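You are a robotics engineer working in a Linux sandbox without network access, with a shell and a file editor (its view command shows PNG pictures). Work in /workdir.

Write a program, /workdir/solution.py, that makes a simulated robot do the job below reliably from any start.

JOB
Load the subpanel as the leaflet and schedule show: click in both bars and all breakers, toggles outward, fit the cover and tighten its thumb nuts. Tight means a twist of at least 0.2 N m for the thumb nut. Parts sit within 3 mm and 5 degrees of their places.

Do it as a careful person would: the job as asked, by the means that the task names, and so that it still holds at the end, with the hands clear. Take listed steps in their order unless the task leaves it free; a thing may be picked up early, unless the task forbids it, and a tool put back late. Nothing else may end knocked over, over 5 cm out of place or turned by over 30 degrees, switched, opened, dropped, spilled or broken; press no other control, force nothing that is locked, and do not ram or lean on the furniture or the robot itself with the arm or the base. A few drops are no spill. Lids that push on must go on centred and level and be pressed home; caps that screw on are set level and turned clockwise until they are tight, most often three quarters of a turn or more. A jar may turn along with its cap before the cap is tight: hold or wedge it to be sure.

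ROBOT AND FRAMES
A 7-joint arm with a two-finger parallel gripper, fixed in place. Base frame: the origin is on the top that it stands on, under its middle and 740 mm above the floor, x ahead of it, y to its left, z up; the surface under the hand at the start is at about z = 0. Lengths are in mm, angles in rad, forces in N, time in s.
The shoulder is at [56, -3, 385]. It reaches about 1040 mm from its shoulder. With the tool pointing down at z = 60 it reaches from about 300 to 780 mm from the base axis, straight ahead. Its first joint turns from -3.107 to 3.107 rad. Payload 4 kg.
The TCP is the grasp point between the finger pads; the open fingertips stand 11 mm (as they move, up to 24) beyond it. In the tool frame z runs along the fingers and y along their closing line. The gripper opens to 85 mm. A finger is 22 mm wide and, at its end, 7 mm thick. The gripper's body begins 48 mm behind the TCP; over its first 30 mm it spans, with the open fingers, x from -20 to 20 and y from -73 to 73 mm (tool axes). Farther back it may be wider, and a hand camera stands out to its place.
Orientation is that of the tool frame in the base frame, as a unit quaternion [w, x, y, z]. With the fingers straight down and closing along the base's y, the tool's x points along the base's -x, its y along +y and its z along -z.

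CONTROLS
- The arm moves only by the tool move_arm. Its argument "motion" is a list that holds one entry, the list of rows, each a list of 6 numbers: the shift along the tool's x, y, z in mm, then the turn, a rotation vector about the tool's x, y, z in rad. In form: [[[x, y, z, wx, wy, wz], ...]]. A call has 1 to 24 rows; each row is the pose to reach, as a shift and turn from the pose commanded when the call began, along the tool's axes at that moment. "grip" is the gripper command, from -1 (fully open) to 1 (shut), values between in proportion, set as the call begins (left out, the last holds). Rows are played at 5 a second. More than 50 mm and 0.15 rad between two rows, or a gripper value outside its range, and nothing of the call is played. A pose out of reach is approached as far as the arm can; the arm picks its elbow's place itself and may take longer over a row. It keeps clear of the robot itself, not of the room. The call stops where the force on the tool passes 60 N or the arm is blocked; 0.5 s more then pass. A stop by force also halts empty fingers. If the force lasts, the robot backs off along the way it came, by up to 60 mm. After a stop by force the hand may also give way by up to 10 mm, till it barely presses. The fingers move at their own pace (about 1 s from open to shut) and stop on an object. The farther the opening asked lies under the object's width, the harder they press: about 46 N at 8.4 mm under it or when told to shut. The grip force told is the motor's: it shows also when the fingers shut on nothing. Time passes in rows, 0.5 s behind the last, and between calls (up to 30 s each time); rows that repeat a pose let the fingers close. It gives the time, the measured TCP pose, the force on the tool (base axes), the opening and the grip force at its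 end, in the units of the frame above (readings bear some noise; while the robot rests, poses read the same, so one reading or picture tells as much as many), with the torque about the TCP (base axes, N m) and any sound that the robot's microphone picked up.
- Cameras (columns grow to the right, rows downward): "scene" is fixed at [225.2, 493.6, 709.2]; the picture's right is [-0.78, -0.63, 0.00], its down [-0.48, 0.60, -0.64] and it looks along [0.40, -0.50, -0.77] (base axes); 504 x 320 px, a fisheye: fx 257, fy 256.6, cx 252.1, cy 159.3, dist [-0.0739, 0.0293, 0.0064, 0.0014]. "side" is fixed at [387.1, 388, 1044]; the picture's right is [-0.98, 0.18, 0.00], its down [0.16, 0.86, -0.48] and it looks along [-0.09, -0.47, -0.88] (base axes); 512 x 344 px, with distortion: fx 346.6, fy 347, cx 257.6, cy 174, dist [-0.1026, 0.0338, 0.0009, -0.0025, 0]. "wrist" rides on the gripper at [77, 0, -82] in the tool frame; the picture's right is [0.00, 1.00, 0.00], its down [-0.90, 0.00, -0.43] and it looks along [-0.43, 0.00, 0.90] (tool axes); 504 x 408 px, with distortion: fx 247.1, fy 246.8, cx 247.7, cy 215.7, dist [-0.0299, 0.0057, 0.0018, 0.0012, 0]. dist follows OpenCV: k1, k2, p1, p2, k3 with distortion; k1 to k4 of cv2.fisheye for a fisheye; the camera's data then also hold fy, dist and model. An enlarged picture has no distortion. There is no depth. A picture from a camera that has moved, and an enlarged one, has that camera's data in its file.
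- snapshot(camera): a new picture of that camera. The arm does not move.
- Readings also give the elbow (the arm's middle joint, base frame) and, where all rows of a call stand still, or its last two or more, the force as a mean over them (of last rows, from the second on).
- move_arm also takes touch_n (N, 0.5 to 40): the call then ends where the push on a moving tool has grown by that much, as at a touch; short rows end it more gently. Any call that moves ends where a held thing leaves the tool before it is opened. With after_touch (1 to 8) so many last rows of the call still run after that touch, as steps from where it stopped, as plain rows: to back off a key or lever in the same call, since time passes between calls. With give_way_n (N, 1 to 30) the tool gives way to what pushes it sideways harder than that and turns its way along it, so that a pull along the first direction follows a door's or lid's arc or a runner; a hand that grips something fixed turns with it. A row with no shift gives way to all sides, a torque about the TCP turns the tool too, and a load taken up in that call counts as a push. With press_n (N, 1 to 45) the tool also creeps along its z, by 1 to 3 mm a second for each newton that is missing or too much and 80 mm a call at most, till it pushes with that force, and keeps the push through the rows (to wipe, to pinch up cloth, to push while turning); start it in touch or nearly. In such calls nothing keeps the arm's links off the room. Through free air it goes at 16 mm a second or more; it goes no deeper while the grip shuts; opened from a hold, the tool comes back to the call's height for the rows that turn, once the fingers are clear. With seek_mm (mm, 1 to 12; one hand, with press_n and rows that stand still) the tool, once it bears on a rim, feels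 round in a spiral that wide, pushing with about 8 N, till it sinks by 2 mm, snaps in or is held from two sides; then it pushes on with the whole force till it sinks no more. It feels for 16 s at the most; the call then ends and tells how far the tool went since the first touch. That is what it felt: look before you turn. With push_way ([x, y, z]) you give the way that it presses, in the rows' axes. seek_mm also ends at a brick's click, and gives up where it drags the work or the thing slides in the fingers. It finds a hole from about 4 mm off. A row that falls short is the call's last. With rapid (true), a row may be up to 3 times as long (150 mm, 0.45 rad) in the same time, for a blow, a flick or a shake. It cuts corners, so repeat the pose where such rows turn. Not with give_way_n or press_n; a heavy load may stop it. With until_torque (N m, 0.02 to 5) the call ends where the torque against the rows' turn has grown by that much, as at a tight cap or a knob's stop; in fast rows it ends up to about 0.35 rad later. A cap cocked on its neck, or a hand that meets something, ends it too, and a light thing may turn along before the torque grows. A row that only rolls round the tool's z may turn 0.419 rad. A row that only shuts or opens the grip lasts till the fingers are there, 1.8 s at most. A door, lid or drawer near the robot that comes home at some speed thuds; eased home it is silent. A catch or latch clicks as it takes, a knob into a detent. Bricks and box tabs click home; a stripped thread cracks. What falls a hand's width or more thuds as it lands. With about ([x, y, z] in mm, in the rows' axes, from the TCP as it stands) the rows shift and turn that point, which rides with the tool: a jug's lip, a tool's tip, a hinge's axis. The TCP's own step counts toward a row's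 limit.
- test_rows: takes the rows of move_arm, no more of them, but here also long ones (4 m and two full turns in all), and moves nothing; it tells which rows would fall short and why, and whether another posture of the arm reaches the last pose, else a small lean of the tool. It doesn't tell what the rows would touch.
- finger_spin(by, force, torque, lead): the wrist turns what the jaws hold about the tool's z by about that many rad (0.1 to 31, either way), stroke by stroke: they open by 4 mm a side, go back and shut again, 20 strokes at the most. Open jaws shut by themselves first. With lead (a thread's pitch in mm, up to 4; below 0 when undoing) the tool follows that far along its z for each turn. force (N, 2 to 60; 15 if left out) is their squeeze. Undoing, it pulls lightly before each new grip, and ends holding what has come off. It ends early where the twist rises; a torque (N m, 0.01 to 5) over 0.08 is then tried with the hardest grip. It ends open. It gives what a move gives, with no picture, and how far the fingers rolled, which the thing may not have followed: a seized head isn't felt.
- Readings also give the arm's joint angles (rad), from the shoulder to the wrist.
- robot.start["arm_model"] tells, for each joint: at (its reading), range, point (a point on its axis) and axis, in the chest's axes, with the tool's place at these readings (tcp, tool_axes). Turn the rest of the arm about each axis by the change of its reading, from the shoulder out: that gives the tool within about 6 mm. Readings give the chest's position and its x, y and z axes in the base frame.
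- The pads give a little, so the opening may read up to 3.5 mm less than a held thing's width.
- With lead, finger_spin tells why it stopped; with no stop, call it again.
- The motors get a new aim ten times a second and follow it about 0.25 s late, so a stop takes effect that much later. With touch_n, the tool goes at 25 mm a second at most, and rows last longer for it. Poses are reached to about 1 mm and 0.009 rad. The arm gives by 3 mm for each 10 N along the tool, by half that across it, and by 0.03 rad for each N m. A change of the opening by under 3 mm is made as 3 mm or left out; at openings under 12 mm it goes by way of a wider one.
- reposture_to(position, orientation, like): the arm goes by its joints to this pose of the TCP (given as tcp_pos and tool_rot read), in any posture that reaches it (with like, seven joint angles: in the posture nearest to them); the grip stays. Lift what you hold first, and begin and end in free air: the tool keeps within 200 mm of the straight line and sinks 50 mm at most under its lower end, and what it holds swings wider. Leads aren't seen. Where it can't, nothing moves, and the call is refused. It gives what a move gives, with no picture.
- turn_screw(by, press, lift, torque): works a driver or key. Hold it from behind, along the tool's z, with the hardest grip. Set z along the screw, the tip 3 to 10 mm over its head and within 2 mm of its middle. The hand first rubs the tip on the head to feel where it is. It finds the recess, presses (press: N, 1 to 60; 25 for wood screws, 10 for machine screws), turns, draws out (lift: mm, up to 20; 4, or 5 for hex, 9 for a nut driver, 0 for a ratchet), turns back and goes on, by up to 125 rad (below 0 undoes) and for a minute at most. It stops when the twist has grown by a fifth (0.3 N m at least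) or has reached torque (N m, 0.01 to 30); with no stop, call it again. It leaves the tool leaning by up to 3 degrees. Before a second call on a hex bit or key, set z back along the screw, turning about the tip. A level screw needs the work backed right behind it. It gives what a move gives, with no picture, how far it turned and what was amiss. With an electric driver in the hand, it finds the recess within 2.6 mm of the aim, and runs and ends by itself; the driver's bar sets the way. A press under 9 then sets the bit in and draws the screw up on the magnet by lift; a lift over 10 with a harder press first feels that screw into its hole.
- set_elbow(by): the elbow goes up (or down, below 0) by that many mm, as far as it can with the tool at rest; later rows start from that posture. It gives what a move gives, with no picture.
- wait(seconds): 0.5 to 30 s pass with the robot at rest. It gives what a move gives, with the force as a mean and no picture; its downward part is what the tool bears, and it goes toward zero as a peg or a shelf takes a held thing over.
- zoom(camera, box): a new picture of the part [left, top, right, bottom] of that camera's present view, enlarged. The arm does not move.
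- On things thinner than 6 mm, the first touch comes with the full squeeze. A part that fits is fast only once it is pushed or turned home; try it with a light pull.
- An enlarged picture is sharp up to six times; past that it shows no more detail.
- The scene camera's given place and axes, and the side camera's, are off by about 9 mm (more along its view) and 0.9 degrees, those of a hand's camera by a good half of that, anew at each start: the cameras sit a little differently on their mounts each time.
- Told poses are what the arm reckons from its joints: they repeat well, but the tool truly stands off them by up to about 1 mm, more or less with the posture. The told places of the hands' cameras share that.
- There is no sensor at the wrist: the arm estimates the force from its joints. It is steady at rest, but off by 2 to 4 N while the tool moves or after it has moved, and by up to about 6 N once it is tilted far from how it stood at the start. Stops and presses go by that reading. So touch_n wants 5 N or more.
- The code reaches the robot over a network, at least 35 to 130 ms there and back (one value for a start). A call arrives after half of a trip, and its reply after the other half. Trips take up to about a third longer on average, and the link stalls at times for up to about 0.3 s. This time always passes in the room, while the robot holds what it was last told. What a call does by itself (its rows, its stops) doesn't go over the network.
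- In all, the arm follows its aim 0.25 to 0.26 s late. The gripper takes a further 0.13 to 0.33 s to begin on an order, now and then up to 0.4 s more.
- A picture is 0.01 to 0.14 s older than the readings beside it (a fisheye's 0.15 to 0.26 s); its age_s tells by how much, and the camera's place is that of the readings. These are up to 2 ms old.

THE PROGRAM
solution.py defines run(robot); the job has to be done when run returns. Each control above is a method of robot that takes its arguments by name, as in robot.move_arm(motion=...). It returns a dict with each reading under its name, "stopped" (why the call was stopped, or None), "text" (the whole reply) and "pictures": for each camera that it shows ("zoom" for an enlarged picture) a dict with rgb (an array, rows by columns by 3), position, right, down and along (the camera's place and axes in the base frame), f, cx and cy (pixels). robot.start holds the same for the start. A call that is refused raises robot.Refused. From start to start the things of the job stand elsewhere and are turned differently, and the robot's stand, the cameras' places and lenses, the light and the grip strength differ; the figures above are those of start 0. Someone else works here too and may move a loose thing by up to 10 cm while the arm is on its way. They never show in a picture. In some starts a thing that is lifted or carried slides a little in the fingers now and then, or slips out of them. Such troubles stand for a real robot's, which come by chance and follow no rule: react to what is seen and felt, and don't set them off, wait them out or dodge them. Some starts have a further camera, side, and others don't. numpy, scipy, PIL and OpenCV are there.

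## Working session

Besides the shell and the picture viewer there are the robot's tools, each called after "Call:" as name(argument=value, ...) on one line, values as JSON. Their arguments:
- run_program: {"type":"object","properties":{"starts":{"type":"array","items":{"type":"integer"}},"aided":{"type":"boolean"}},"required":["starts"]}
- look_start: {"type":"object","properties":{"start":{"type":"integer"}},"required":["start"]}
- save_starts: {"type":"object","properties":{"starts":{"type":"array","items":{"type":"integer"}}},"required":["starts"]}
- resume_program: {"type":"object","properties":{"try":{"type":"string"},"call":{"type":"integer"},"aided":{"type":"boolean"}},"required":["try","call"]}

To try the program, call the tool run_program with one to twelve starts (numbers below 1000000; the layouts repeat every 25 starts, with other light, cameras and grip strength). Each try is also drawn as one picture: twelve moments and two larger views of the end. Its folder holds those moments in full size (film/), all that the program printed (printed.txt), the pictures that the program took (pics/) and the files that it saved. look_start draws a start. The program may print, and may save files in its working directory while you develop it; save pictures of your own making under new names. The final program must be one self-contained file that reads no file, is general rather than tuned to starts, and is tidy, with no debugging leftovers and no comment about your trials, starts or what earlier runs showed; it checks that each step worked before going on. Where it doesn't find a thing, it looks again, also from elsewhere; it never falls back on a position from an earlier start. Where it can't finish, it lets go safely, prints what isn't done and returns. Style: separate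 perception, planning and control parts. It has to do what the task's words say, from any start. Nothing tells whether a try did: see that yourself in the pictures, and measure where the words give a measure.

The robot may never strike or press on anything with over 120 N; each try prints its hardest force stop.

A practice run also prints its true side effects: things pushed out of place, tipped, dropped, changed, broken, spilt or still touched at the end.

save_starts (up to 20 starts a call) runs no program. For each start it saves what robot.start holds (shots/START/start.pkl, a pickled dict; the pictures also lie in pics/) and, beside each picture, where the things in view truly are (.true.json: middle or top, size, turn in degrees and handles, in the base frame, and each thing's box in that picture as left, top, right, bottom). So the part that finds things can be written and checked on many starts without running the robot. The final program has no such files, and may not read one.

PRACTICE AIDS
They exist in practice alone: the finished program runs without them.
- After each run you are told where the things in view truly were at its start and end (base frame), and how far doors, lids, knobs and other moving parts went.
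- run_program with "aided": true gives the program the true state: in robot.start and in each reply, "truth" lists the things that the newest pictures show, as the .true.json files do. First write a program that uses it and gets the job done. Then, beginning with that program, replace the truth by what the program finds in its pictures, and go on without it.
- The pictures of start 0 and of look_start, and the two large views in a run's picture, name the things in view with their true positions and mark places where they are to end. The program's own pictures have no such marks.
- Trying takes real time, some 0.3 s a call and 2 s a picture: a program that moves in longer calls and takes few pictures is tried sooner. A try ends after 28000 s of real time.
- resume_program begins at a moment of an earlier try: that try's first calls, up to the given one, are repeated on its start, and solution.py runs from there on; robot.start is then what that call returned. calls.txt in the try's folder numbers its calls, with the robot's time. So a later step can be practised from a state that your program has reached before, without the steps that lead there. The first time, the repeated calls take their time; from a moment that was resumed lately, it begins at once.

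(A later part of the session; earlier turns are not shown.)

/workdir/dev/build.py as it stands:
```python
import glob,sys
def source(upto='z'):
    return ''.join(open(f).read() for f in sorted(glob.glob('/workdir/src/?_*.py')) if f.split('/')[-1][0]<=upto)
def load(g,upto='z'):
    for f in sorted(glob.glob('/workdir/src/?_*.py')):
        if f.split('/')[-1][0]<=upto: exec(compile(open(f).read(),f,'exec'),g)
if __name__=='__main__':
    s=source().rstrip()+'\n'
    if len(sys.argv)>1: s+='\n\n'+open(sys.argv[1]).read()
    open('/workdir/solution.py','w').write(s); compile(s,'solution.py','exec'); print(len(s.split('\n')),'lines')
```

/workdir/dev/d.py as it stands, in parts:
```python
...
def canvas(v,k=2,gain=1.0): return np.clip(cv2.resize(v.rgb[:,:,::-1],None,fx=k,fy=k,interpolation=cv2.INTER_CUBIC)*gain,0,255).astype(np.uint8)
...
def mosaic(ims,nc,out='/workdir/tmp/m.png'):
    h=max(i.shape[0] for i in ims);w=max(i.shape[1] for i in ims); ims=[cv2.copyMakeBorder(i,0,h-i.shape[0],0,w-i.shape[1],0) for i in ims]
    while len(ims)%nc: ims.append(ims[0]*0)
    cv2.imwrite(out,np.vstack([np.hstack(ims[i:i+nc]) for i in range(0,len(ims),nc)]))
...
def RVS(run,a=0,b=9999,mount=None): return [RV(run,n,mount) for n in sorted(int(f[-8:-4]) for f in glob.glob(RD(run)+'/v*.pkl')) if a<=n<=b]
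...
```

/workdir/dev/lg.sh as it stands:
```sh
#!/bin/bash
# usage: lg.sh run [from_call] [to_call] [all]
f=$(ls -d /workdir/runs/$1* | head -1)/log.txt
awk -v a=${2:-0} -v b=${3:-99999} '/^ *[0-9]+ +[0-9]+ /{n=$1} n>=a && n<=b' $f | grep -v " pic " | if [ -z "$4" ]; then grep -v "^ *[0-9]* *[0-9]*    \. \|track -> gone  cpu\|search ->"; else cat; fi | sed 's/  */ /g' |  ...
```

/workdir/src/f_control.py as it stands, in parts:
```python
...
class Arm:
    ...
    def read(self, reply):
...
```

Call:
run_program(starts=[101,102,106,107,112,114,117,122], aided=true)

```text
start 101: the program ran to its end; ended at 2148 s after 1204 calls; force stops 1, the hardest at 60 N; side effects: none; picture: runs/033_start101/film.png
truly, at the start (base frame, mm): subpanel middle [283.0, 60.0, 42.0], turned -91.0 degrees; panel cover middle [187.0, -303.0, 9.0], turned -116.0 degrees; neutral bar middle [472.0, -81.0, 7.0], turned 0.0 degrees; ground bar middle [672.0, -261.0, 7.0], turned 152.0 degrees; dryer breaker middle [309.0, 483.0, 25.0], turned 42.0 degrees; fifteen amp breaker middle [363.0, 352.0, 12.0], turned 92.0 degrees; ground fault breaker middle [81.0, 314.0, 12.0], turned 136.0 degrees; fifteen amp breaker middle [492.0, 176.0, 12.0], turned -88.0 degrees; fifteen amp breaker middle [186.0, 522.0, 12.0], turned 74.0 degrees; ground fault breaker middle [480.0, 373.0, 12.0], turned 79.0 degrees; twenty amp breaker middle [468.0, 268.0, 12.0], turned 9.0 degrees; arc fault breaker middle [224.0, 362.0, 12.0], turned -45.0 degrees; twenty amp breaker middle [432.0, 500.0, 12.0], turned 106.0 degrees; range breaker middle [324.0, 592.0, 25.0], turned -22.0 degrees; arc fault breaker middle [228.0, 258.0, 12.0], turned 9.0 degrees; twenty amp breaker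 middle [488.0, 61.0, 12.0], turned 138.0 degrees
truly, at the end (base frame, mm): subpanel middle [282.0, 66.0, 42.0], turned -92.0 degrees; panel cover middle [187.0, -303.0, 9.0], turned -116.0 degrees; neutral bar middle [287.0, 178.0, 47.0], turned 87.0 degrees; ground bar middle [278.0, -47.0, 47.0], turned -92.0 degrees; dryer breaker middle [347.0, 104.0, 48.0], turned -93.0 degrees; fifteen amp breaker middle [259.0, 108.0, 48.0], turned -92.0 degrees; ground fault breaker middle [284.0, 107.0, 48.0], turned -92.0 degrees; fifteen amp breaker middle [326.0, 26.0, 31.0], turned -3.0 degrees; fifteen amp breaker middle [309.0, 106.0, 48.0], turned -92.0 degrees; ground fault breaker middle [260.0, -15.0, 47.0], turned -153.0 degrees; twenty amp breaker middle [468.0, 268.0, 12.0], turned 9.0 degrees; arc fault breaker middle [347.0, -32.0, 46.0], turned -106.0 degrees; twenty amp breaker middle [432.0, 500.0, 12.0], turned 106.0 degrees; range breaker middle [324.0, 592.0, 25.0], turned -22.0 degrees; arc fault breaker middle [228.0, 258.0, 12.0], turned 9.0 degrees; twenty amp breaker middle [494.0, 52.0, 12.0], turned 139.0 degrees
neutral bar, left holder: it does not go in; trying again
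neutral bar, left holder: it does not go in; trying again
neutral bar, left holder: it does not go in; trying again
neutral bar, left holder: it does not go in; trying again
neutral bar, left holder: it does not go in; trying again
ground bar, right holder: it does not go in; trying again
Stopped: dev stop. Not done: 20 A breaker (right column, pla
step 5 t=2148 real=2452

start 102: the program ran to its end; ended at 1166 s after 610 calls; force stops 0; side effects: subpanel leaflet on the floor; picture: runs/033_start102/film.png
truly, at the start (base frame, mm): subpanel middle [298.0, 144.0, 42.0], turned -90.0 degrees; panel cover middle [240.0, -202.0, 9.0], turned -90.0 degrees; neutral bar middle [422.0, -106.0, 7.0], turned -152.0 degrees; ground bar middle [655.0, -95.0, 7.0], turned 84.0 degrees; dryer breaker middle [474.0, 482.0, 34.0], turned -68.0 degrees; fifteen amp breaker middle [209.0, 475.0, 34.0], turned 69.0 degrees; ground fault breaker middle [144.0, 355.0, 12.0], turned 124.0 degrees; fifteen amp breaker middle [28.0, 397.0, 12.0], turned -43.0 degrees; fifteen amp breaker middle [91.0, 592.0, 12.0], turned 44.0 degrees; ground fault breaker middle [473.0, 587.0, 12.0], turned -84.0 degrees; twenty amp breaker middle [312.0, 452.0, 12.0], turned 11.0 degrees; arc fault breaker middle [294.0, 351.0, 12.0], turned -102.0 degrees; twenty amp breaker middle [378.0, 555.0, 12.0], turned -79.0 degrees; range breaker middle [408.0, 694.0, 25.0], turned -19.0 degrees; arc fault breaker middle [438.0, 360.0, 12.0], turned 149.0 degrees; twenty amp breaker middle [197.0, 616.0, 12.0], turned -33.0 degrees
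truly, at the end (base frame, mm): subpanel middle [298.0, 144.0, 42.0], turned -90.0 degrees; panel cover middle [240.0, -202.0, 9.0], turned -90.0 degrees; neutral bar middle [318.0, 83.0, 26.0], turned -105.0 degrees; ground bar middle [655.0, -95.0, 7.0], turned 84.0 degrees; dryer breaker middle [474.0, 482.0, 34.0], turned -68.0 degrees; fifteen amp breaker middle [209.0, 475.0, 34.0], turned 69.0 degrees; ground fault breaker middle [144.0, 355.0, 12.0], turned 124.0 degrees; fifteen amp breaker middle [28.0, 397.0, 12.0], turned -43.0 degrees; fifteen amp breaker middle [91.0, 592.0, 12.0], turned 44.0 degrees; ground fault breaker middle [473.0, 587.0, 12.0], turned -84.0 degrees; twenty amp breaker middle [312.0, 452.0, 12.0], turned 11.0 degrees; arc fault breaker middle [294.0, 351.0, 12.0], turned -102.0 degrees; twenty amp breaker middle [378.0, 555.0, 12.0], turned -79.0 degrees; range breaker middle [408.0, 694.0, 25.0], turned -19.0 degrees; arc fault breaker middle [438.0, 360.0, 12.0], turned 149.0 degrees; twenty amp breaker middle [197.0, 616.0, 12.0], turned -33.0 degrees
neutral bar, left holder: it does not go in; trying again
neutral bar, left holder: it does not go in; trying again
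neutral bar, left holder: it slipped out of the fingers; try
Stopped: no neutral bar is to be seen. Not done: neutral bar
step 0 t=1166 real=1225

start 106: the program ran to its end; ended at 559 s after 298 calls; force stops 0; side effects: none; picture: runs/033_start106/film.png
truly, at the start (base frame, mm): subpanel middle [284.0, 145.0, 42.0], turned -90.0 degrees; panel cover middle [246.0, -181.0, 9.0], turned -93.0 degrees; neutral bar middle [537.0, -107.0, 7.0], turned -87.0 degrees; ground bar middle [460.0, -354.0, 7.0], turned 161.0 degrees; dryer breaker middle [332.0, 494.0, 25.0], turned 89.0 degrees; fifteen amp breaker middle [118.0, 619.0, 12.0], turned 165.0 degrees; ground fault breaker middle [356.0, 359.0, 12.0], turned 177.0 degrees; fifteen amp breaker middle [29.0, 334.0, 12.0], turned 10.0 degrees; fifteen amp breaker middle [480.0, 482.0, 12.0], turned -93.0 degrees; ground fault breaker middle [311.0, 603.0, 12.0], turned -75.0 degrees; twenty amp breaker middle [406.0, 684.0, 12.0], turned -169.0 degrees; arc fault breaker middle [257.0, 705.0, 12.0], turned -2.0 degrees; twenty amp breaker middle [472.0, 377.0, 12.0], turned 95.0 degrees; range breaker middle [447.0, 587.0, 25.0], turned 91.0 degrees; arc fault breaker middle [249.0, 351.0, 34.0], turned -130.0 degrees; twenty amp breaker middle [180.0, 480.0, 12.0], turned 79.0 degrees
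truly, at the end (base frame, mm): subpanel middle [284.0, 145.0, 42.0], turned -90.0 degrees; panel cover middle [246.0, -181.0, 9.0], turned -93.0 degrees; neutral bar middle [284.0, 258.0, 47.0], turned -90.0 degrees; ground bar middle [285.0, 32.0, 47.0], turned 90.0 degrees; dryer breaker middle [321.0, 99.0, 54.0], turned -155.0 degrees; fifteen amp breaker middle [363.0, 194.0, 37.0], turned -2.0 degrees; ground fault breaker middle [233.0, 133.0, 37.0], turned -8.0 degrees; fifteen amp breaker middle [29.0, 334.0, 12.0], turned 10.0 degrees; fifteen amp breaker middle [286.0, 204.0, 33.0], turned -2.0 degrees; ground fault breaker middle [311.0, 603.0, 12.0], turned -75.0 degrees; twenty amp breaker middle [406.0, 684.0, 12.0], turned -169.0 degrees; arc fault breaker middle [257.0, 705.0, 12.0], turned -2.0 degrees; twenty amp breaker middle [472.0, 377.0, 12.0], turned 95.0 degrees; range breaker middle [447.0, 587.0, 25.0], turned 91.0 degrees; arc fault breaker middle [249.0, 351.0, 34.0], turned -130.0 degrees; twenty amp breaker middle [180.0, 480.0, 12.0], turned 79.0 degrees
Stopped: dev stop. Not done: 15 A breaker (left column, plac
step 1 t=559 real=550

start 107: the program ran to its end; ended at 864 s after 474 calls; force stops 0; side effects: sub l2 was dropped, not set down; sub r5 was dropped, not set down; sub l1 was dropped, not set down; sub l4 was dropped, not set down; picture: runs/033_start107/film.png
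truly, at the start (base frame, mm): subpanel middle [309.0, 139.0, 42.0], turned -90.0 degrees; panel cover middle [261.0, -212.0, 9.0], turned -91.0 degrees; neutral bar middle [599.0, -153.0, 7.0], turned -171.0 degrees; ground bar middle [488.0, -13.0, 7.0], turned 13.0 degrees; dryer breaker middle [439.0, 345.0, 25.0], turned -91.0 degrees; fifteen amp breaker middle [298.0, 478.0, 12.0], turned -35.0 degrees; ground fault breaker middle [128.0, 271.0, 34.0], turned -80.0 degrees; fifteen amp breaker middle [60.0, 588.0, 12.0], turned 100.0 degrees; fifteen amp breaker middle [126.0, 401.0, 12.0], turned -123.0 degrees; ground fault breaker middle [503.0, 482.0, 12.0], turned 178.0 degrees; twenty amp breaker middle [271.0, 668.0, 12.0], turned -102.0 degrees; arc fault breaker middle [173.0, 538.0, 12.0], turned 132.0 degrees; twenty amp breaker middle [394.0, 556.0, 12.0], turned -65.0 degrees; range breaker middle [443.0, 671.0, 25.0], turned 130.0 degrees; arc fault breaker middle [307.0, 341.0, 34.0], turned -98.0 degrees; twenty amp breaker middle [410.0, 462.0, 12.0], turned 113.0 degrees
truly, at the end (base frame, mm): subpanel middle [310.0, 138.0, 42.0], turned -90.0 degrees; panel cover middle [261.0, -212.0, 9.0], turned -91.0 degrees; neutral bar middle [309.0, 251.0, 47.0], turned -90.0 degrees; ground bar middle [310.0, 25.0, 47.0], turned 90.0 degrees; dryer breaker middle [373.0, 179.0, 48.0], turned -90.0 degrees; fifteen amp breaker middle [307.0, 99.0, 36.0], turned 71.0 degrees; ground fault breaker middle [384.0, 48.0, 57.0], turned -27.0 degrees; fifteen amp breaker middle [335.0, 179.0, 48.0], turned -90.0 degrees; fifteen amp breaker middle [386.0, 98.0, 37.0], turned 76.0 degrees; ground fault breaker middle [310.0, 179.0, 48.0], turned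 -89.0 degrees; twenty amp breaker middle [271.0, 668.0, 12.0], turned -102.0 degrees; arc fault breaker middle [173.0, 538.0, 12.0], turned 132.0 degrees; twenty amp breaker middle [394.0, 556.0, 12.0], turned -65.0 degrees; range breaker middle [443.0, 671.0, 25.0], turned 130.0 degrees; arc fault breaker middle [307.0, 341.0, 34.0], turned -98.0 degrees; twenty amp breaker middle [233.0, 89.0, 32.0], turned -4.0 degrees
ground fault breaker, left column, place 3: it slipped out o
Stopped: dev stop. Not done: arc fault breaker (right column
step 4 t=864 real=875

start 112: the program ran to its end; ended at 557 s after 308 calls; force stops 0; side effects: none; picture: runs/033_start112/film.png
truly, at the start (base frame, mm): subpanel middle [302.0, 156.0, 42.0], turned -89.0 degrees; panel cover middle [259.0, -165.0, 9.0], turned 85.0 degrees; neutral bar middle [445.0, -159.0, 9.0], turned 18.0 degrees; ground bar middle [573.0, -153.0, 7.0], turned 22.0 degrees; dryer breaker middle [243.0, 709.0, 25.0], turned 98.0 degrees; fifteen amp breaker middle [26.0, 303.0, 12.0], turned 132.0 degrees; ground fault breaker middle [201.0, 358.0, 34.0], turned -93.0 degrees; fifteen amp breaker middle [461.0, 640.0, 12.0], turned -65.0 degrees; fifteen amp breaker middle [153.0, 472.0, 12.0], turned -127.0 degrees; ground fault breaker middle [471.0, 389.0, 12.0], turned -78.0 degrees; twenty amp breaker middle [296.0, 594.0, 12.0], turned 117.0 degrees; arc fault breaker middle [111.0, 585.0, 12.0], turned 75.0 degrees; twenty amp breaker middle [304.0, 372.0, 12.0], turned 8.0 degrees; range breaker middle [512.0, 518.0, 25.0], turned 93.0 degrees; arc fault breaker middle [345.0, 459.0, 12.0], turned 11.0 degrees; twenty amp breaker middle [477.0, 287.0, 12.0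], turned -111.0 degrees
truly, at the end (base frame, mm): subpanel middle [302.0, 155.0, 42.0], turned -89.0 degrees; panel cover middle [259.0, -165.0, 9.0], turned 85.0 degrees; neutral bar middle [300.0, 268.0, 47.0], turned 92.0 degrees; ground bar middle [304.0, 43.0, 47.0], turned 92.0 degrees; dryer breaker middle [365.0, 198.0, 48.0], turned -89.0 degrees; fifteen amp breaker middle [252.0, 148.0, 38.0], turned -87.0 degrees; ground fault breaker middle [201.0, 358.0, 34.0], turned -93.0 degrees; fifteen amp breaker middle [396.0, 262.0, 76.0], turned 34.0 degrees; fifteen amp breaker middle [360.0, 129.0, 46.0], turned -9.0 degrees; ground fault breaker middle [379.0, 68.0, 33.0], turned -118.0 degrees; twenty amp breaker middle [296.0, 594.0, 12.0], turned 117.0 degrees; arc fault breaker middle [111.0, 585.0, 12.0], turned 75.0 degrees; twenty amp breaker middle [304.0, 372.0, 12.0], turned 8.0 degrees; range breaker middle [512.0, 518.0, 25.0], turned 93.0 degrees; arc fault breaker middle [345.0, 459.0, 12.0], turned 11.0 degrees; twenty amp breaker middle [477.0, 287.0, 12.0], turned -111.0 degrees
Stopped: dev stop. Not done: ground fault breaker (left colu
step 2 t=557 real=591

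start 114: the program ran to its end; ended at 3 s after 2 calls; force stops 0; side effects: none; picture: runs/033_start114/film.png
truly, at the start (base frame, mm): subpanel middle [286.0, 243.0, 42.0], turned -92.0 degrees; panel cover middle [302.0, -109.0, 9.0], turned -96.0 degrees; neutral bar middle [496.0, 74.0, 7.0], turned 178.0 degrees; ground bar middle [631.0, -155.0, 7.0], turned -56.0 degrees; dryer breaker middle [326.0, 768.0, 25.0], turned -83.0 degrees; fifteen amp breaker middle [271.0, 660.0, 12.0], turned -173.0 degrees; ground fault breaker middle [147.0, 479.0, 12.0], turned 24.0 degrees; fifteen amp breaker middle [336.0, 579.0, 34.0], turned -92.0 degrees; fifteen amp breaker middle [235.0, 568.0, 12.0], turned -41.0 degrees; ground fault breaker middle [504.0, 555.0, 12.0], turned 134.0 degrees; twenty amp breaker middle [127.0, 722.0, 12.0], turned -128.0 degrees; arc fault breaker middle [432.0, 696.0, 12.0], turned -18.0 degrees; twenty amp breaker middle [36.0, 415.0, 12.0], turned -88.0 degrees; range breaker middle [101.0, 582.0, 25.0], turned -173.0 degrees; arc fault breaker middle [400.0, 515.0, 12.0], turned -136.0 degrees; twenty amp breaker middle [319.0, 448.0, 34.0], turned -69.0 degrees
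truly, at the end (base frame, mm): subpanel middle [286.0, 243.0, 42.0], turned -92.0 degrees; panel cover middle [302.0, -109.0, 9.0], turned -96.0 degrees; neutral bar middle [496.0, 74.0, 7.0], turned 178.0 degrees; ground bar middle [631.0, -155.0, 7.0], turned -56.0 degrees; dryer breaker middle [326.0, 768.0, 25.0], turned -83.0 degrees; fifteen amp breaker middle [271.0, 660.0, 12.0], turned -173.0 degrees; ground fault breaker middle [147.0, 479.0, 12.0], turned 24.0 degrees; fifteen amp breaker middle [336.0, 579.0, 34.0], turned -92.0 degrees; fifteen amp breaker middle [235.0, 568.0, 12.0], turned -41.0 degrees; ground fault breaker middle [504.0, 555.0, 12.0], turned 134.0 degrees; twenty amp breaker middle [127.0, 722.0, 12.0], turned -128.0 degrees; arc fault breaker middle [432.0, 696.0, 12.0], turned -18.0 degrees; twenty amp breaker middle [36.0, 415.0, 12.0], turned -88.0 degrees; range breaker middle [101.0, 582.0, 25.0], turned -173.0 degrees; arc fault breaker middle [400.0, 515.0, 12.0], turned -136.0 degrees; twenty amp breaker middle [319.0, 448.0, 34.0], turned -69.0 degrees
Stopped: there is no clear route. Not done: neutral bar (lef
step None t=2 real=2

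start 117: the program ran to its end; ended at 377 s after 176 calls; force stops 0; side effects: none; picture: runs/033_start117/film.png
truly, at the start (base frame, mm): subpanel middle [310.0, 250.0, 42.0], turned -90.0 degrees; panel cover middle [303.0, -123.0, 9.0], turned -86.0 degrees; neutral bar middle [581.0, -48.0, 7.0], turned 118.0 degrees; ground bar middle [566.0, -249.0, 7.0], turned -93.0 degrees; dryer breaker middle [452.0, 542.0, 25.0], turned -137.0 degrees; fifteen amp breaker middle [214.0, 489.0, 12.0], turned -85.0 degrees; ground fault breaker middle [491.0, 292.0, 12.0], turned 77.0 degrees; fifteen amp breaker middle [124.0, 552.0, 12.0], turned -83.0 degrees; fifteen amp breaker middle [281.0, 753.0, 12.0], turned 26.0 degrees; ground fault breaker middle [293.0, 484.0, 34.0], turned -104.0 degrees; twenty amp breaker middle [462.0, 707.0, 12.0], turned -81.0 degrees; arc fault breaker middle [124.0, 675.0, 12.0], turned 12.0 degrees; twenty amp breaker middle [342.0, 584.0, 12.0], turned 88.0 degrees; range breaker middle [236.0, 614.0, 25.0], turned 36.0 degrees; arc fault breaker middle [113.0, 448.0, 12.0], turned 157.0 degrees; twenty amp breaker middle [357.0, 476.0, 34.0], turned -87.0 degrees
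truly, at the end (base frame, mm): subpanel middle [310.0, 250.0, 42.0], turned -90.0 degrees; panel cover middle [303.0, -123.0, 9.0], turned -86.0 degrees; neutral bar middle [226.0, 319.0, 38.0], turned -25.0 degrees; ground bar middle [243.0, 249.0, 33.0], turned -87.0 degrees; dryer breaker middle [344.0, 314.0, 52.0], turned -170.0 degrees; fifteen amp breaker middle [319.0, 174.0, 41.0], turned -125.0 degrees; ground fault breaker middle [491.0, 292.0, 12.0], turned 77.0 degrees; fifteen amp breaker middle [124.0, 552.0, 12.0], turned -83.0 degrees; fifteen amp breaker middle [281.0, 753.0, 12.0], turned 26.0 degrees; ground fault breaker middle [293.0, 484.0, 34.0], turned -104.0 degrees; twenty amp breaker middle [462.0, 707.0, 12.0], turned -81.0 degrees; arc fault breaker middle [124.0, 675.0, 12.0], turned 12.0 degrees; twenty amp breaker middle [342.0, 584.0, 12.0], turned 88.0 degrees; range breaker middle [236.0, 614.0, 25.0], turned 36.0 degrees; arc fault breaker middle [113.0, 448.0, 12.0], turned 157.0 degrees; twenty amp breaker middle [357.0, 476.0, 34.0], turned -87.0 degrees
Stopped: dev stop. Not done: ground fault breaker (left colu
step None t=376 real=358

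start 122: the program ran to its end; ended at 617 s after 330 calls; force stops 0; side effects: none; picture: runs/033_start122/film.png
truly, at the start (base frame, mm): subpanel middle [292.0, 195.0, 42.0], turned -88.0 degrees; panel cover middle [274.0, -157.0, 9.0], turned -85.0 degrees; neutral bar middle [504.0, -47.0, 9.0], turned 5.0 degrees; ground bar middle [500.0, -338.0, 7.0], turned 128.0 degrees; dryer breaker middle [411.0, 509.0, 25.0], turned -2.0 degrees; fifteen amp breaker middle [41.0, 659.0, 12.0], turned 24.0 degrees; ground fault breaker middle [64.0, 310.0, 12.0], turned -9.0 degrees; fifteen amp breaker middle [382.0, 378.0, 34.0], turned 11.0 degrees; fifteen amp breaker middle [372.0, 424.0, 12.0], turned -5.0 degrees; ground fault breaker middle [103.0, 455.0, 12.0], turned 171.0 degrees; twenty amp breaker middle [277.0, 431.0, 12.0], turned -172.0 degrees; arc fault breaker middle [153.0, 622.0, 12.0], turned 85.0 degrees; twenty amp breaker middle [368.0, 630.0, 34.0], turned -94.0 degrees; range breaker middle [448.0, 657.0, 25.0], turned 108.0 degrees; arc fault breaker middle [256.0, 553.0, 12.0], turned -54.0 degrees; twenty amp breaker middle [269.0, 746.0, 12.0], turned -176.0 degrees
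truly, at the end (base frame, mm): subpanel middle [292.0, 195.0, 42.0], turned -88.0 degrees; panel cover middle [274.0, -157.0, 9.0], turned -85.0 degrees; neutral bar middle [289.0, 308.0, 47.0], turned 92.0 degrees; ground bar middle [296.0, 83.0, 47.0], turned 91.0 degrees; dryer breaker middle [354.0, 239.0, 48.0], turned -88.0 degrees; fifteen amp breaker middle [268.0, 330.0, 77.0], turned -179.0 degrees; ground fault breaker middle [382.0, 153.0, 52.0], turned -14.0 degrees; fifteen amp breaker middle [316.0, 238.0, 48.0], turned -89.0 degrees; fifteen amp breaker middle [211.0, 389.0, 23.0], turned 164.0 degrees; ground fault breaker middle [497.0, 285.0, 12.0], turned 136.0 degrees; twenty amp breaker middle [280.0, 434.0, 12.0], turned -172.0 degrees; arc fault breaker middle [153.0, 622.0, 12.0], turned 85.0 degrees; twenty amp breaker middle [368.0, 630.0, 34.0], turned -94.0 degrees; range breaker middle [448.0, 657.0, 25.0], turned 108.0 degrees; arc fault breaker middle [256.0, 553.0, 12.0], turned -54.0 degrees; twenty amp breaker middle [269.0, 746.0, 12.0], turned -176.0 degrees
Stopped: dev stop. Not done: 20 A breaker (right column, pla
step 3 t=617 real=615
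```

```bash
cd /workdir && cat runs/033_start114/log.txt | cut -c1-200; head -3 runs/033_start114/calls.txt | cut -c1-200; echo; W=250 dev/lg.sh 033_start101 60 200 all | grep -A28 -m1 "place=True" | sed 's/ el [0-9]*//; s/; the commanded.*//' | cut -c1-230
```

```text
   0      0    pic wide
   1      1    . 4 p [-39.9 457.8 395. ] F [-1.8  0.9 -1.9] Tz 0.09 op 85.2 q [ 1.6  0.4 -0.2  1.4  0.1  1.3  0.8] el 772
   1      1    noroute
   1      1 PRINT Stopped: there is no clear route. Not done: neutral bar (left holder); ground bar (right holder); dryer breaker (left column, place 1); 15 A breaker (left column, place 2); ground fa
   1      1    noroute
   2      2    . 1 touch_n=15 p [-39.9 457.9 394.8] F [-1.4  0.4  0.7] Tz 0.0 op 85.2 q [ 1.6  0.4 -0.2  1.4  0.1  1.3  0.8] el 772
   2      2 PRINT step None t=2 real=2
1 1.4 s move_arm
2 2.5 s move_arm

 139 306 carry -> place=True tilt=15 cpu=0.9
 139 306 install 
 139 306 fit install s=0.29 seen=0.33 [-0.8 -1.6 -0.2 0. 0. 0.1]
 140 308 . 1 p [291.3 174.1 112.7] F [-0.3 0. -0.9] Tz -0.04 op 14.0 q [ 0.5 0.7 0. 2.2 -0.3 0.5 -0.3]
 141 310 . 8 touch_n=10 p [291. 174.5 76.2] F [-0.3 -1.3 -0.1] Tz 0.05 op 14.0 q [ 0.5 0.8 0. 2.2 -0.3 0.4 -0.2]
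 142 311 . 1 p [290.7 174.6 75.2] F [-1. -1.5 -1.5] Tz -0.03 op 14.0 q [ 0.5 0.8 0. 2.2 -0.3 0.4 -0.2]
 143 312 . 1 p [291. 175.6 75. ] F [-0.8 0.1 -2.7] Tz 0.04 op 14.0 q [ 0.5 0.8 0. 2.2 -0.3 0.4 -0.2]
 144 312 . 1 p [290.7 175.6 75.4] F [-0.9 0.3 -1.2] Tz 0.07 op 14.0 q [ 0.5 0.8 0. 2.2 -0.3 0.4 -0.2]
 145 313 . 1 p [291.7 174.1 75.1] F [-1.4 -1.3 -0.3] Tz -0.07 op 14.0 q [ 0.5 0.8 0. 2.2 -0.3 0.4 -0.2]
 146 314 . 3 touch_n=8.0 p [291.4 174.2 73.7] F [-1. -1.8 -1.5] Tz -0.03 op 14.0 q [ 0.5 0.8 0. 2.2 -0.3 0.4 -0.2] stopped in row 3: touch
 147 330 . 5 press_n=10 push_way= seek_mm=3 p [286.6 172.1 68.7] F [ 0.8 -0.7 -1.6] Tz -0.04 op 14.0 q [ 0.5 0.8 -0. 2.2 -0.3 0.4 -0.2] the tool went since the first touch: [-4.7, -2.2, -4.8] stopped in row 5: it sank and bears ag
 148 332 . 5 press_n=32 push_way= p [286.7 172. 68.6] F [-1.4 -2. 31.7] Tz -0.01 op 14.0 q [ 0.5 0.8 -0. 2.2 -0.3 0.4 -0.2]
 149 333 . 5 press_n=45 push_way= p [286.9 172. 68.1] F [-0.3 -2.6 43.9] Tz 0.01 op 14.0 q [ 0.5 0.8 -0. 2.2 -0.3 0.4 -0.2]
 150 334 . 1 p [287.4 171.8 68. ] F [-1.5 1.6 8.5] Tz 0.03 op 14.0 q [ 0.5 0.8 -0. 2.2 -0.3 0.4 -0.2]
 151 335 . 1 p [287.3 171.8 68.2] F [-3. 0.1 -1.2] Tz -0.03 op 14.0 q [ 0.5 0.8 -0. 2.2 -0.3 0.4 -0.2]
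 152 336 . 1 p [289.8 171.9 75.1] F [-1.4 -0.1 -1.8] Tz 0.0 op 14.0 q [ 0.5 0.8 -0. 2.2 -0.3 0.5 -0.2]
 153 337 . 1 p [289.8 175.4 76.1] F [-1.1 -0.4 -1.7] Tz -0.05 op 14.0 q [ 0.5 0.8 0. 2.2 -0.3 0.4 -0.2]
 154 338 . 1 p [289.9 175.4 75.6] F [-0.8 -0.2 -1.4] Tz -0.03 op 14.0 q [ 0.5 0.8 -0. 2.2 -0.3 0.4 -0.2]
 155 338 . 1 p [291. 175.1 74.8] F [-1.1 -0.7 -1.1] Tz -0.15 op 14.0 q [ 0.5 0.8 -0. 2.2 -0.3 0.4 -0.2]
 156 339 . 1 p [289.2 175.6 75. ] F [-2. 0. -3.] Tz -0.08 op 14.0 q [ 0.5 0.8 0. 2.2 -0.3 0.4 -0.2]
 157 341 . 3 touch_n=8.0 p [289.8 175.3 73.5] F [-2. 0.9 -1.6] Tz 0.11 op 14.0 q [ 0.5 0.8 0. 2.2 -0.3 0.4 -0.2] stopped in row 3: touch
 158 353 . 5 press_n=10 push_way= seek_mm=3 p [285.3 174.2 67.7] F [-0.8 0.1 -2.1] Tz -0.03 op 14.0 q [ 0.5 0.8 -0. 2.2 -0.3 0.4 -0.2] the tool went since the first touch: [-5.0, -1.2, -4.6] stopped in row 5: it sank and bears aga
 159 355 . 5 press_n=32 push_way= p [285.3 174.2 67.6] F [-2.6 -2.2 31.8] Tz -0.07 op 14.0 q [ 0.5 0.8 -0. 2.2 -0.3 0.4 -0.2]
 160 357 . 5 press_n=45 push_way= p [285.1 174.1 67. ] F [-2.6 -3.4 43.1] Tz -0.12 op 14.0 q [ 0.5 0.8 -0. 2.2 -0.3 0.4 -0.2]
 161 358 . 2 p [285.1 174.1 67. ] F [-4.5 0.8 3.5] Tz -0.21 op 14.0 q [ 0.5 0.8 -0. 2.2 -0.3 0.4 -0.2]
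 162 358 . 1 p [285.1 174. 67. ] F [-2.8 1.6 -3.5] Tz -0.18 op 14.0 q [ 0.5 0.8 -0. 2.2 -0.3 0.4 -0.2]
 163 359 . 1 p [286.4 173.3 75.1] F [-2.2 0.2 -2. ] Tz -0.02 op 14.0 q [ 0.5 0.8 0. 2.2 -0.3 0.4 -0.2]
 164 360 . 1 p [293. 174.9 75.9] F [-1.1 -1.7 -1.7] Tz -0.1 op 14.0 q [ 0.5 0.8 0. 2.2 -0.3 0.4 -0.2]
 165 361 . 1 p [292. 174.9 75.2] F [-1. -1.1 -1.9] Tz -0.04 op 14.0 q [ 0.5 0.8 -0. 2.2 -0.3 0.4 -0.2]
```

```bash
cd /workdir && W=250 dev/lg.sh 033_start102 60 200 all | grep -A22 -m1 "place=True" | sed 's/ el [0-9]*//; s/; the commanded.*//' | cut -c1-230; W=120 dev/lg.sh 033_start102 | grep "SETBACK\|tour\|in_hand\|carry\|boards\|measure" | head -40
```

```text
 169 344 carry -> place=True tilt=15 cpu=0.7
 169 344 install 
 169 344 fit install s=0.50 seen=0.38 [-0.2 0.6 0.7 0. -0. -0. ]
 170 345 . 1 p [329.8 31.6 113. ] F [-0.6 1.1 -1.9] Tz 0.14 op 13.9 q [ 0.3 0.7 0.2 2.2 -0.3 0.6 0.2]
 171 348 . 8 touch_n=10 p [329.8 31.5 77.8] F [-0.9 2.7 -0.8] Tz 0.14 op 13.9 q [ 0.2 0.8 0.2 2.2 -0.3 0.5 0.3]
 172 348 . 1 p [329.4 31.6 75.3] F [-0.7 1.4 -1.5] Tz 0.16 op 13.9 q [ 0.2 0.8 0.2 2.2 -0.3 0.5 0.3]
 173 349 . 1 p [330.7 30.9 76. ] F [-0.5 1.8 -0.9] Tz 0.16 op 13.9 q [ 0.2 0.8 0.2 2.2 -0.3 0.5 0.3]
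 174 350 . 1 p [329.1 31.7 75.5] F [1. 0.3 0.3] Tz 0.11 op 13.9 q [ 0.2 0.8 0.2 2.2 -0.3 0.5 0.3]
 175 351 . 3 touch_n=8.0 p [329. 31.5 73.4] F [0.4 1.8 0.8] Tz 0.16 op 13.9 q [ 0.2 0.8 0.2 2.2 -0.3 0.5 0.3] stopped in row 3: touch
 176 369 . 5 press_n=10 push_way= seek_mm=3 p [325.4 30.3 73.1] F [ 0.5 -1.4 5.4] Tz -0.03 op 13.9 q [ 0.2 0.8 0.2 2.2 -0.3 0.4 0.2] the tool went since the first touch: [-3.6, -1.0, -0.2]
 177 369 . 1 p [324. 31. 73.2] F [2.1 0.2 1.7] Tz -0.06 op 13.9 q [ 0.2 0.8 0.2 2.2 -0.3 0.4 0.2]
 178 370 . 1 p [330.2 31.8 75.2] F [ 0.2 0.8 -2.8] Tz -0.08 op 13.9 q [ 0.2 0.8 0.2 2.2 -0.3 0.5 0.2]
 179 371 . 1 p [330. 31.7 75.8] F [ 0.7 1.2 -3. ] Tz -0.06 op 13.9 q [ 0.2 0.8 0.2 2.2 -0.3 0.5 0.2]
 180 372 . 1 p [331.5 31.4 75.4] F [-1. 0.4 -3. ] Tz -0.06 op 13.9 q [ 0.2 0.8 0.2 2.2 -0.3 0.5 0.2]
 181 372 . 1 p [330.2 30.9 76.5] F [ 0. 1. -2.] Tz 0.03 op 13.9 q [ 0.2 0.8 0.2 2.2 -0.3 0.5 0.2]
 182 374 . 4 touch_n=8.0 p [329.6 32. 73.2] F [-0.1 -0.1 -1.4] Tz 0.09 op 13.9 q [ 0.2 0.8 0.2 2.2 -0.3 0.5 0.2] stopped in row 4: touch
 183 391 . 5 press_n=10 push_way= seek_mm=3 p [326.5 31.1 72.6] F [ 2.2 -1.9 8. ] Tz -0.2 op 13.9 q [ 0.2 0.8 0.2 2.2 -0.3 0.4 0.2] the tool went since the first touch: [-3.2, -0.8, -0.6]
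 184 392 . 1 p [325. 31.5 73.1] F [ 0. -0.4 -2.8] Tz -0.07 op 13.9 q [ 0.2 0.8 0.1 2.2 -0.3 0.4 0.2]
 185 392 . 1 p [325. 31.6 75.8] F [ 1. -0.5 -3.4] Tz 0.0 op 13.9 q [ 0.2 0.8 0.2 2.2 -0.3 0.4 0.2]
 186 393 . 1 p [329.3 31.6 76.4] F [-0.3 0.5 -2.5] Tz 0.04 op 13.9 q [ 0.2 0.8 0.2 2.2 -0.3 0.5 0.2]
 187 394 . 1 p [329.1 31.6 75.5] F [ 0.1 0.6 -2.9] Tz 0.07 op 13.9 q [ 0.2 0.8 0.2 2.2 -0.3 0.5 0.2]
 188 395 . 3 touch_n=8.0 p [328.5 31.4 72.8] F [-0.9 0.9 -1.2] Tz 0.18 op 13.9 q [ 0.2 0.8 0.2 2.2 -0.3 0.4 0.2] stopped in row 3: touch
 189 412 . 5 press_n=10 push_way= seek_mm=3 p [327.9 29. 72.2] F [3.7 4.5 3.6] Tz 0.05 op 13.9 q [ 0.2 0.8 0.1 2.2 -0.3 0.4 0.2] the tool went since the first touch: [-0.8, -2.6, -0.3]
 28 47 measure_panel -> (False, array([0., 0., 0., 0., 0., 0.]), False) cpu=1.8
 39 71 measure_panel -> (False, array([0., 0., 0., 0., 0., 0.]), False) cpu=1.8
 67 122 measure_panel -> (True, array([ -2.3, 2.2, -10.4, -0.3, 0.1, -0.5]), array([323.5, 143.8, 0. , 0. , 0. , 90.5]))
 73 146 tour 
 111 226 survey -> 0 boards
 132 279 in_hand s=0.70 seen=0.49 w=233 [-0.1 -0. 0.2 0.2 0. 0. ] 
 132 279 carry -> place=False tilt=60 cpu=1.2
 147 307 in_hand s=0.48 seen=0.55 w=76 [-1.4 -0.7 0.8 -0.8 0.1 -1.4] SLID
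 149 310 in_hand s=0.51 seen=0.54 w=86 [-0.3 -0.3 0.9 -1. 0.1 -0.4] SLID
 151 312 in_hand s=0.52 seen=0.57 w=94 [ 0.1 -0.1 0.1 -0.1 0. -0. ] 
 151 312 carry -> place=False tilt=30 cpu=3.3
 169 344 in_hand s=0.57 seen=0.71 w=182 [-0.8 0.1 0.7 -0. -0.1 0.2] 
 169 344 carry -> place=True tilt=15 cpu=0.7
 244 484 SETBACK it does not go in
 246 489 in_hand s=0.39 seen=0.70 w=100 [-0.3 0.5 4.7 -0. -0. 0. ] 
 246 489 carry -> place=False tilt=15 cpu=0.8
 264 523 in_hand s=0.57 seen=0.71 w=180 [-0.6 0.5 0.4 -0. -0. 0.4] 
 264 523 carry -> place=True tilt=15 cpu=0.8
 339 648 SETBACK it does not go in
 341 654 in_hand s=0.47 seen=0.71 w=140 [-0.4 -2. 4.5 -1.4 0. 0.4] SLID
 343 656 in_hand s=0.49 seen=0.68 w=170 [-0.2 -1.4 3.9 -0.8 -0. 0.2] SLID
 345 657 in_hand s=0.43 seen=0.69 w=116 [-0.2 -0.2 0.3 -0. -0. 0.1] 
 345 657 carry -> place=False tilt=16 cpu=2.3
 361 686 in_hand s=0.55 seen=0.71 w=171 [-0.4 0.2 0.4 -0. 0. 0.3] 
 361 686 carry -> place=True tilt=15 cpu=0.8
 440 817 SETBACK it slipped out of the fingers
 444 821 tour 
 498 923 tour 
 549 1021 tour 
 605 1138 SETBACK no neutral bar is to be seen
```

```bash
cd /workdir && for r in runs/033* runs/031*; do echo $r $(grep "measure_panel ->" $r/log.txt | sed 's/.*-> //; s/array//g; s/  */ /g; s/cpu.*//' | tr '\n' ' ') $(grep -o "[0-9] boards" $r/log.txt); done; python - <<'E'
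exec(open('dev/d.py').read())
ims=[]
for run,a,b in (('033_start102',17,28),('033_start102',29,39),('033_start101',17,30)):
    for v in [v for v in RVS(run,a,b) if 'dist' not in v.d][:4]: ims.append(canvas(v,.75))
mosaic(ims,4)
E
```

```text
runs/033_start101 (True, ([ 1.6, 4.9, 6.6, 0.5, -0.8, 1.4]), ([282.5, 60.6, 0. , -0. , -0. , -92.1])) 2 boards
runs/033_start102 (False, ([0., 0., 0., 0., 0., 0.]), False) (False, ([0., 0., 0., 0., 0., 0.]), False) (True, ([ -2.3, 2.2, -10.4, -0.3, 0.1, -0.5]), ([323.5, 143.8, 0. , 0. , 0. , 90.5])) 0 boards
runs/033_start106 (True, ([ 1. , -2. , -0.4, 0.3, -0.3, 0.7]), ([284.2, 144.7, 0. , -0. , -0. , -90.3])) 2 boards
runs/033_start107 (True, ([ 0.3, 3.5, 3.5, 0.2, 0.4, -0.8]), ([308.5, 139.3, 0. , 0. , 0. , -89.2])) 2 boards
runs/033_start112 (True, ([ 2.8, 4.4, -0. , -0. , 0.2, -0.4]), ([301.1, 155.2, 0. , 0. , 0. , -88.5])) 2 boards
runs/033_start114
runs/033_start117 (True, ([-3.9, -0.2, 11.5, 0.3, -0. , 0.1]), ([309.9, 249.4, 0. , 0. , 0. , -89.9])) 2 boards
runs/033_start122 (True, ([ 2.3, 1.4, -3.8, -0.4, -0.1, 0.9]), ([290.7, 195.7, 0. , 0. , 0. , -88.7])) 2 boards
runs/031_start2 (True, ([-0.4, 1.2, 12.5, 0.3, 0.1, 0.6]), ([298.6, 143.2, 0. , -0. , -0. , -90.1])) 2 boards
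runs/031_start29 (True, ([ 3. , 0.7, -1.1, 0.3, 0.9, -0.6]), ([309.7, 249.5, 0. , 0. , 0. , -89.4])) 2 boards
runs/031_start3 (True, ([ 5.6, 1.4, 6.5, -0.3, -0.5, 0.5]), ([292.3, 42.1, 0. , -0. , -0. , -91.2])) 2 boards
runs/031_start35 (True, ([-1.5, -1.8, 2.7, 0.2, -0.1, 0. ]), ([310.6, 149.9, 0. , 0. , 0. , -89.9])) 2 boards
runs/031_start36 (True, ([ 1.9, 3.9, 0.9, -0.4, 0.1, -0.3]), ([ 276.3, -207.9, 0. , -0. , -0. , -135.5])) 2 boards
runs/031_start46 (True, ([-1. , -0.1, 5.4, -0.2, 0.1, -0.3]), ([310.1, 150.7, 0. , -0. , -0. , -90.3])) 2 boards
runs/031_start49 (False, ([0., 0., 0., 0., 0., 0.]), False) (False, ([0., 0., 0., 0., 0., 0.]), False) (True, ([-3.8, 0.9, 15.8, -0.1, -0.7, 0.5]), ([275.5, 141.5, 0. , 0. , 0. , -87.5])) 2 boards
runs/031_start5 (True, ([ 3.2, -1.5, -4.7, 0.3, 0.3, 0.3]), ([309.8, 100.5, 0. , -0. , -0. , -90.6])) 2 boards
```

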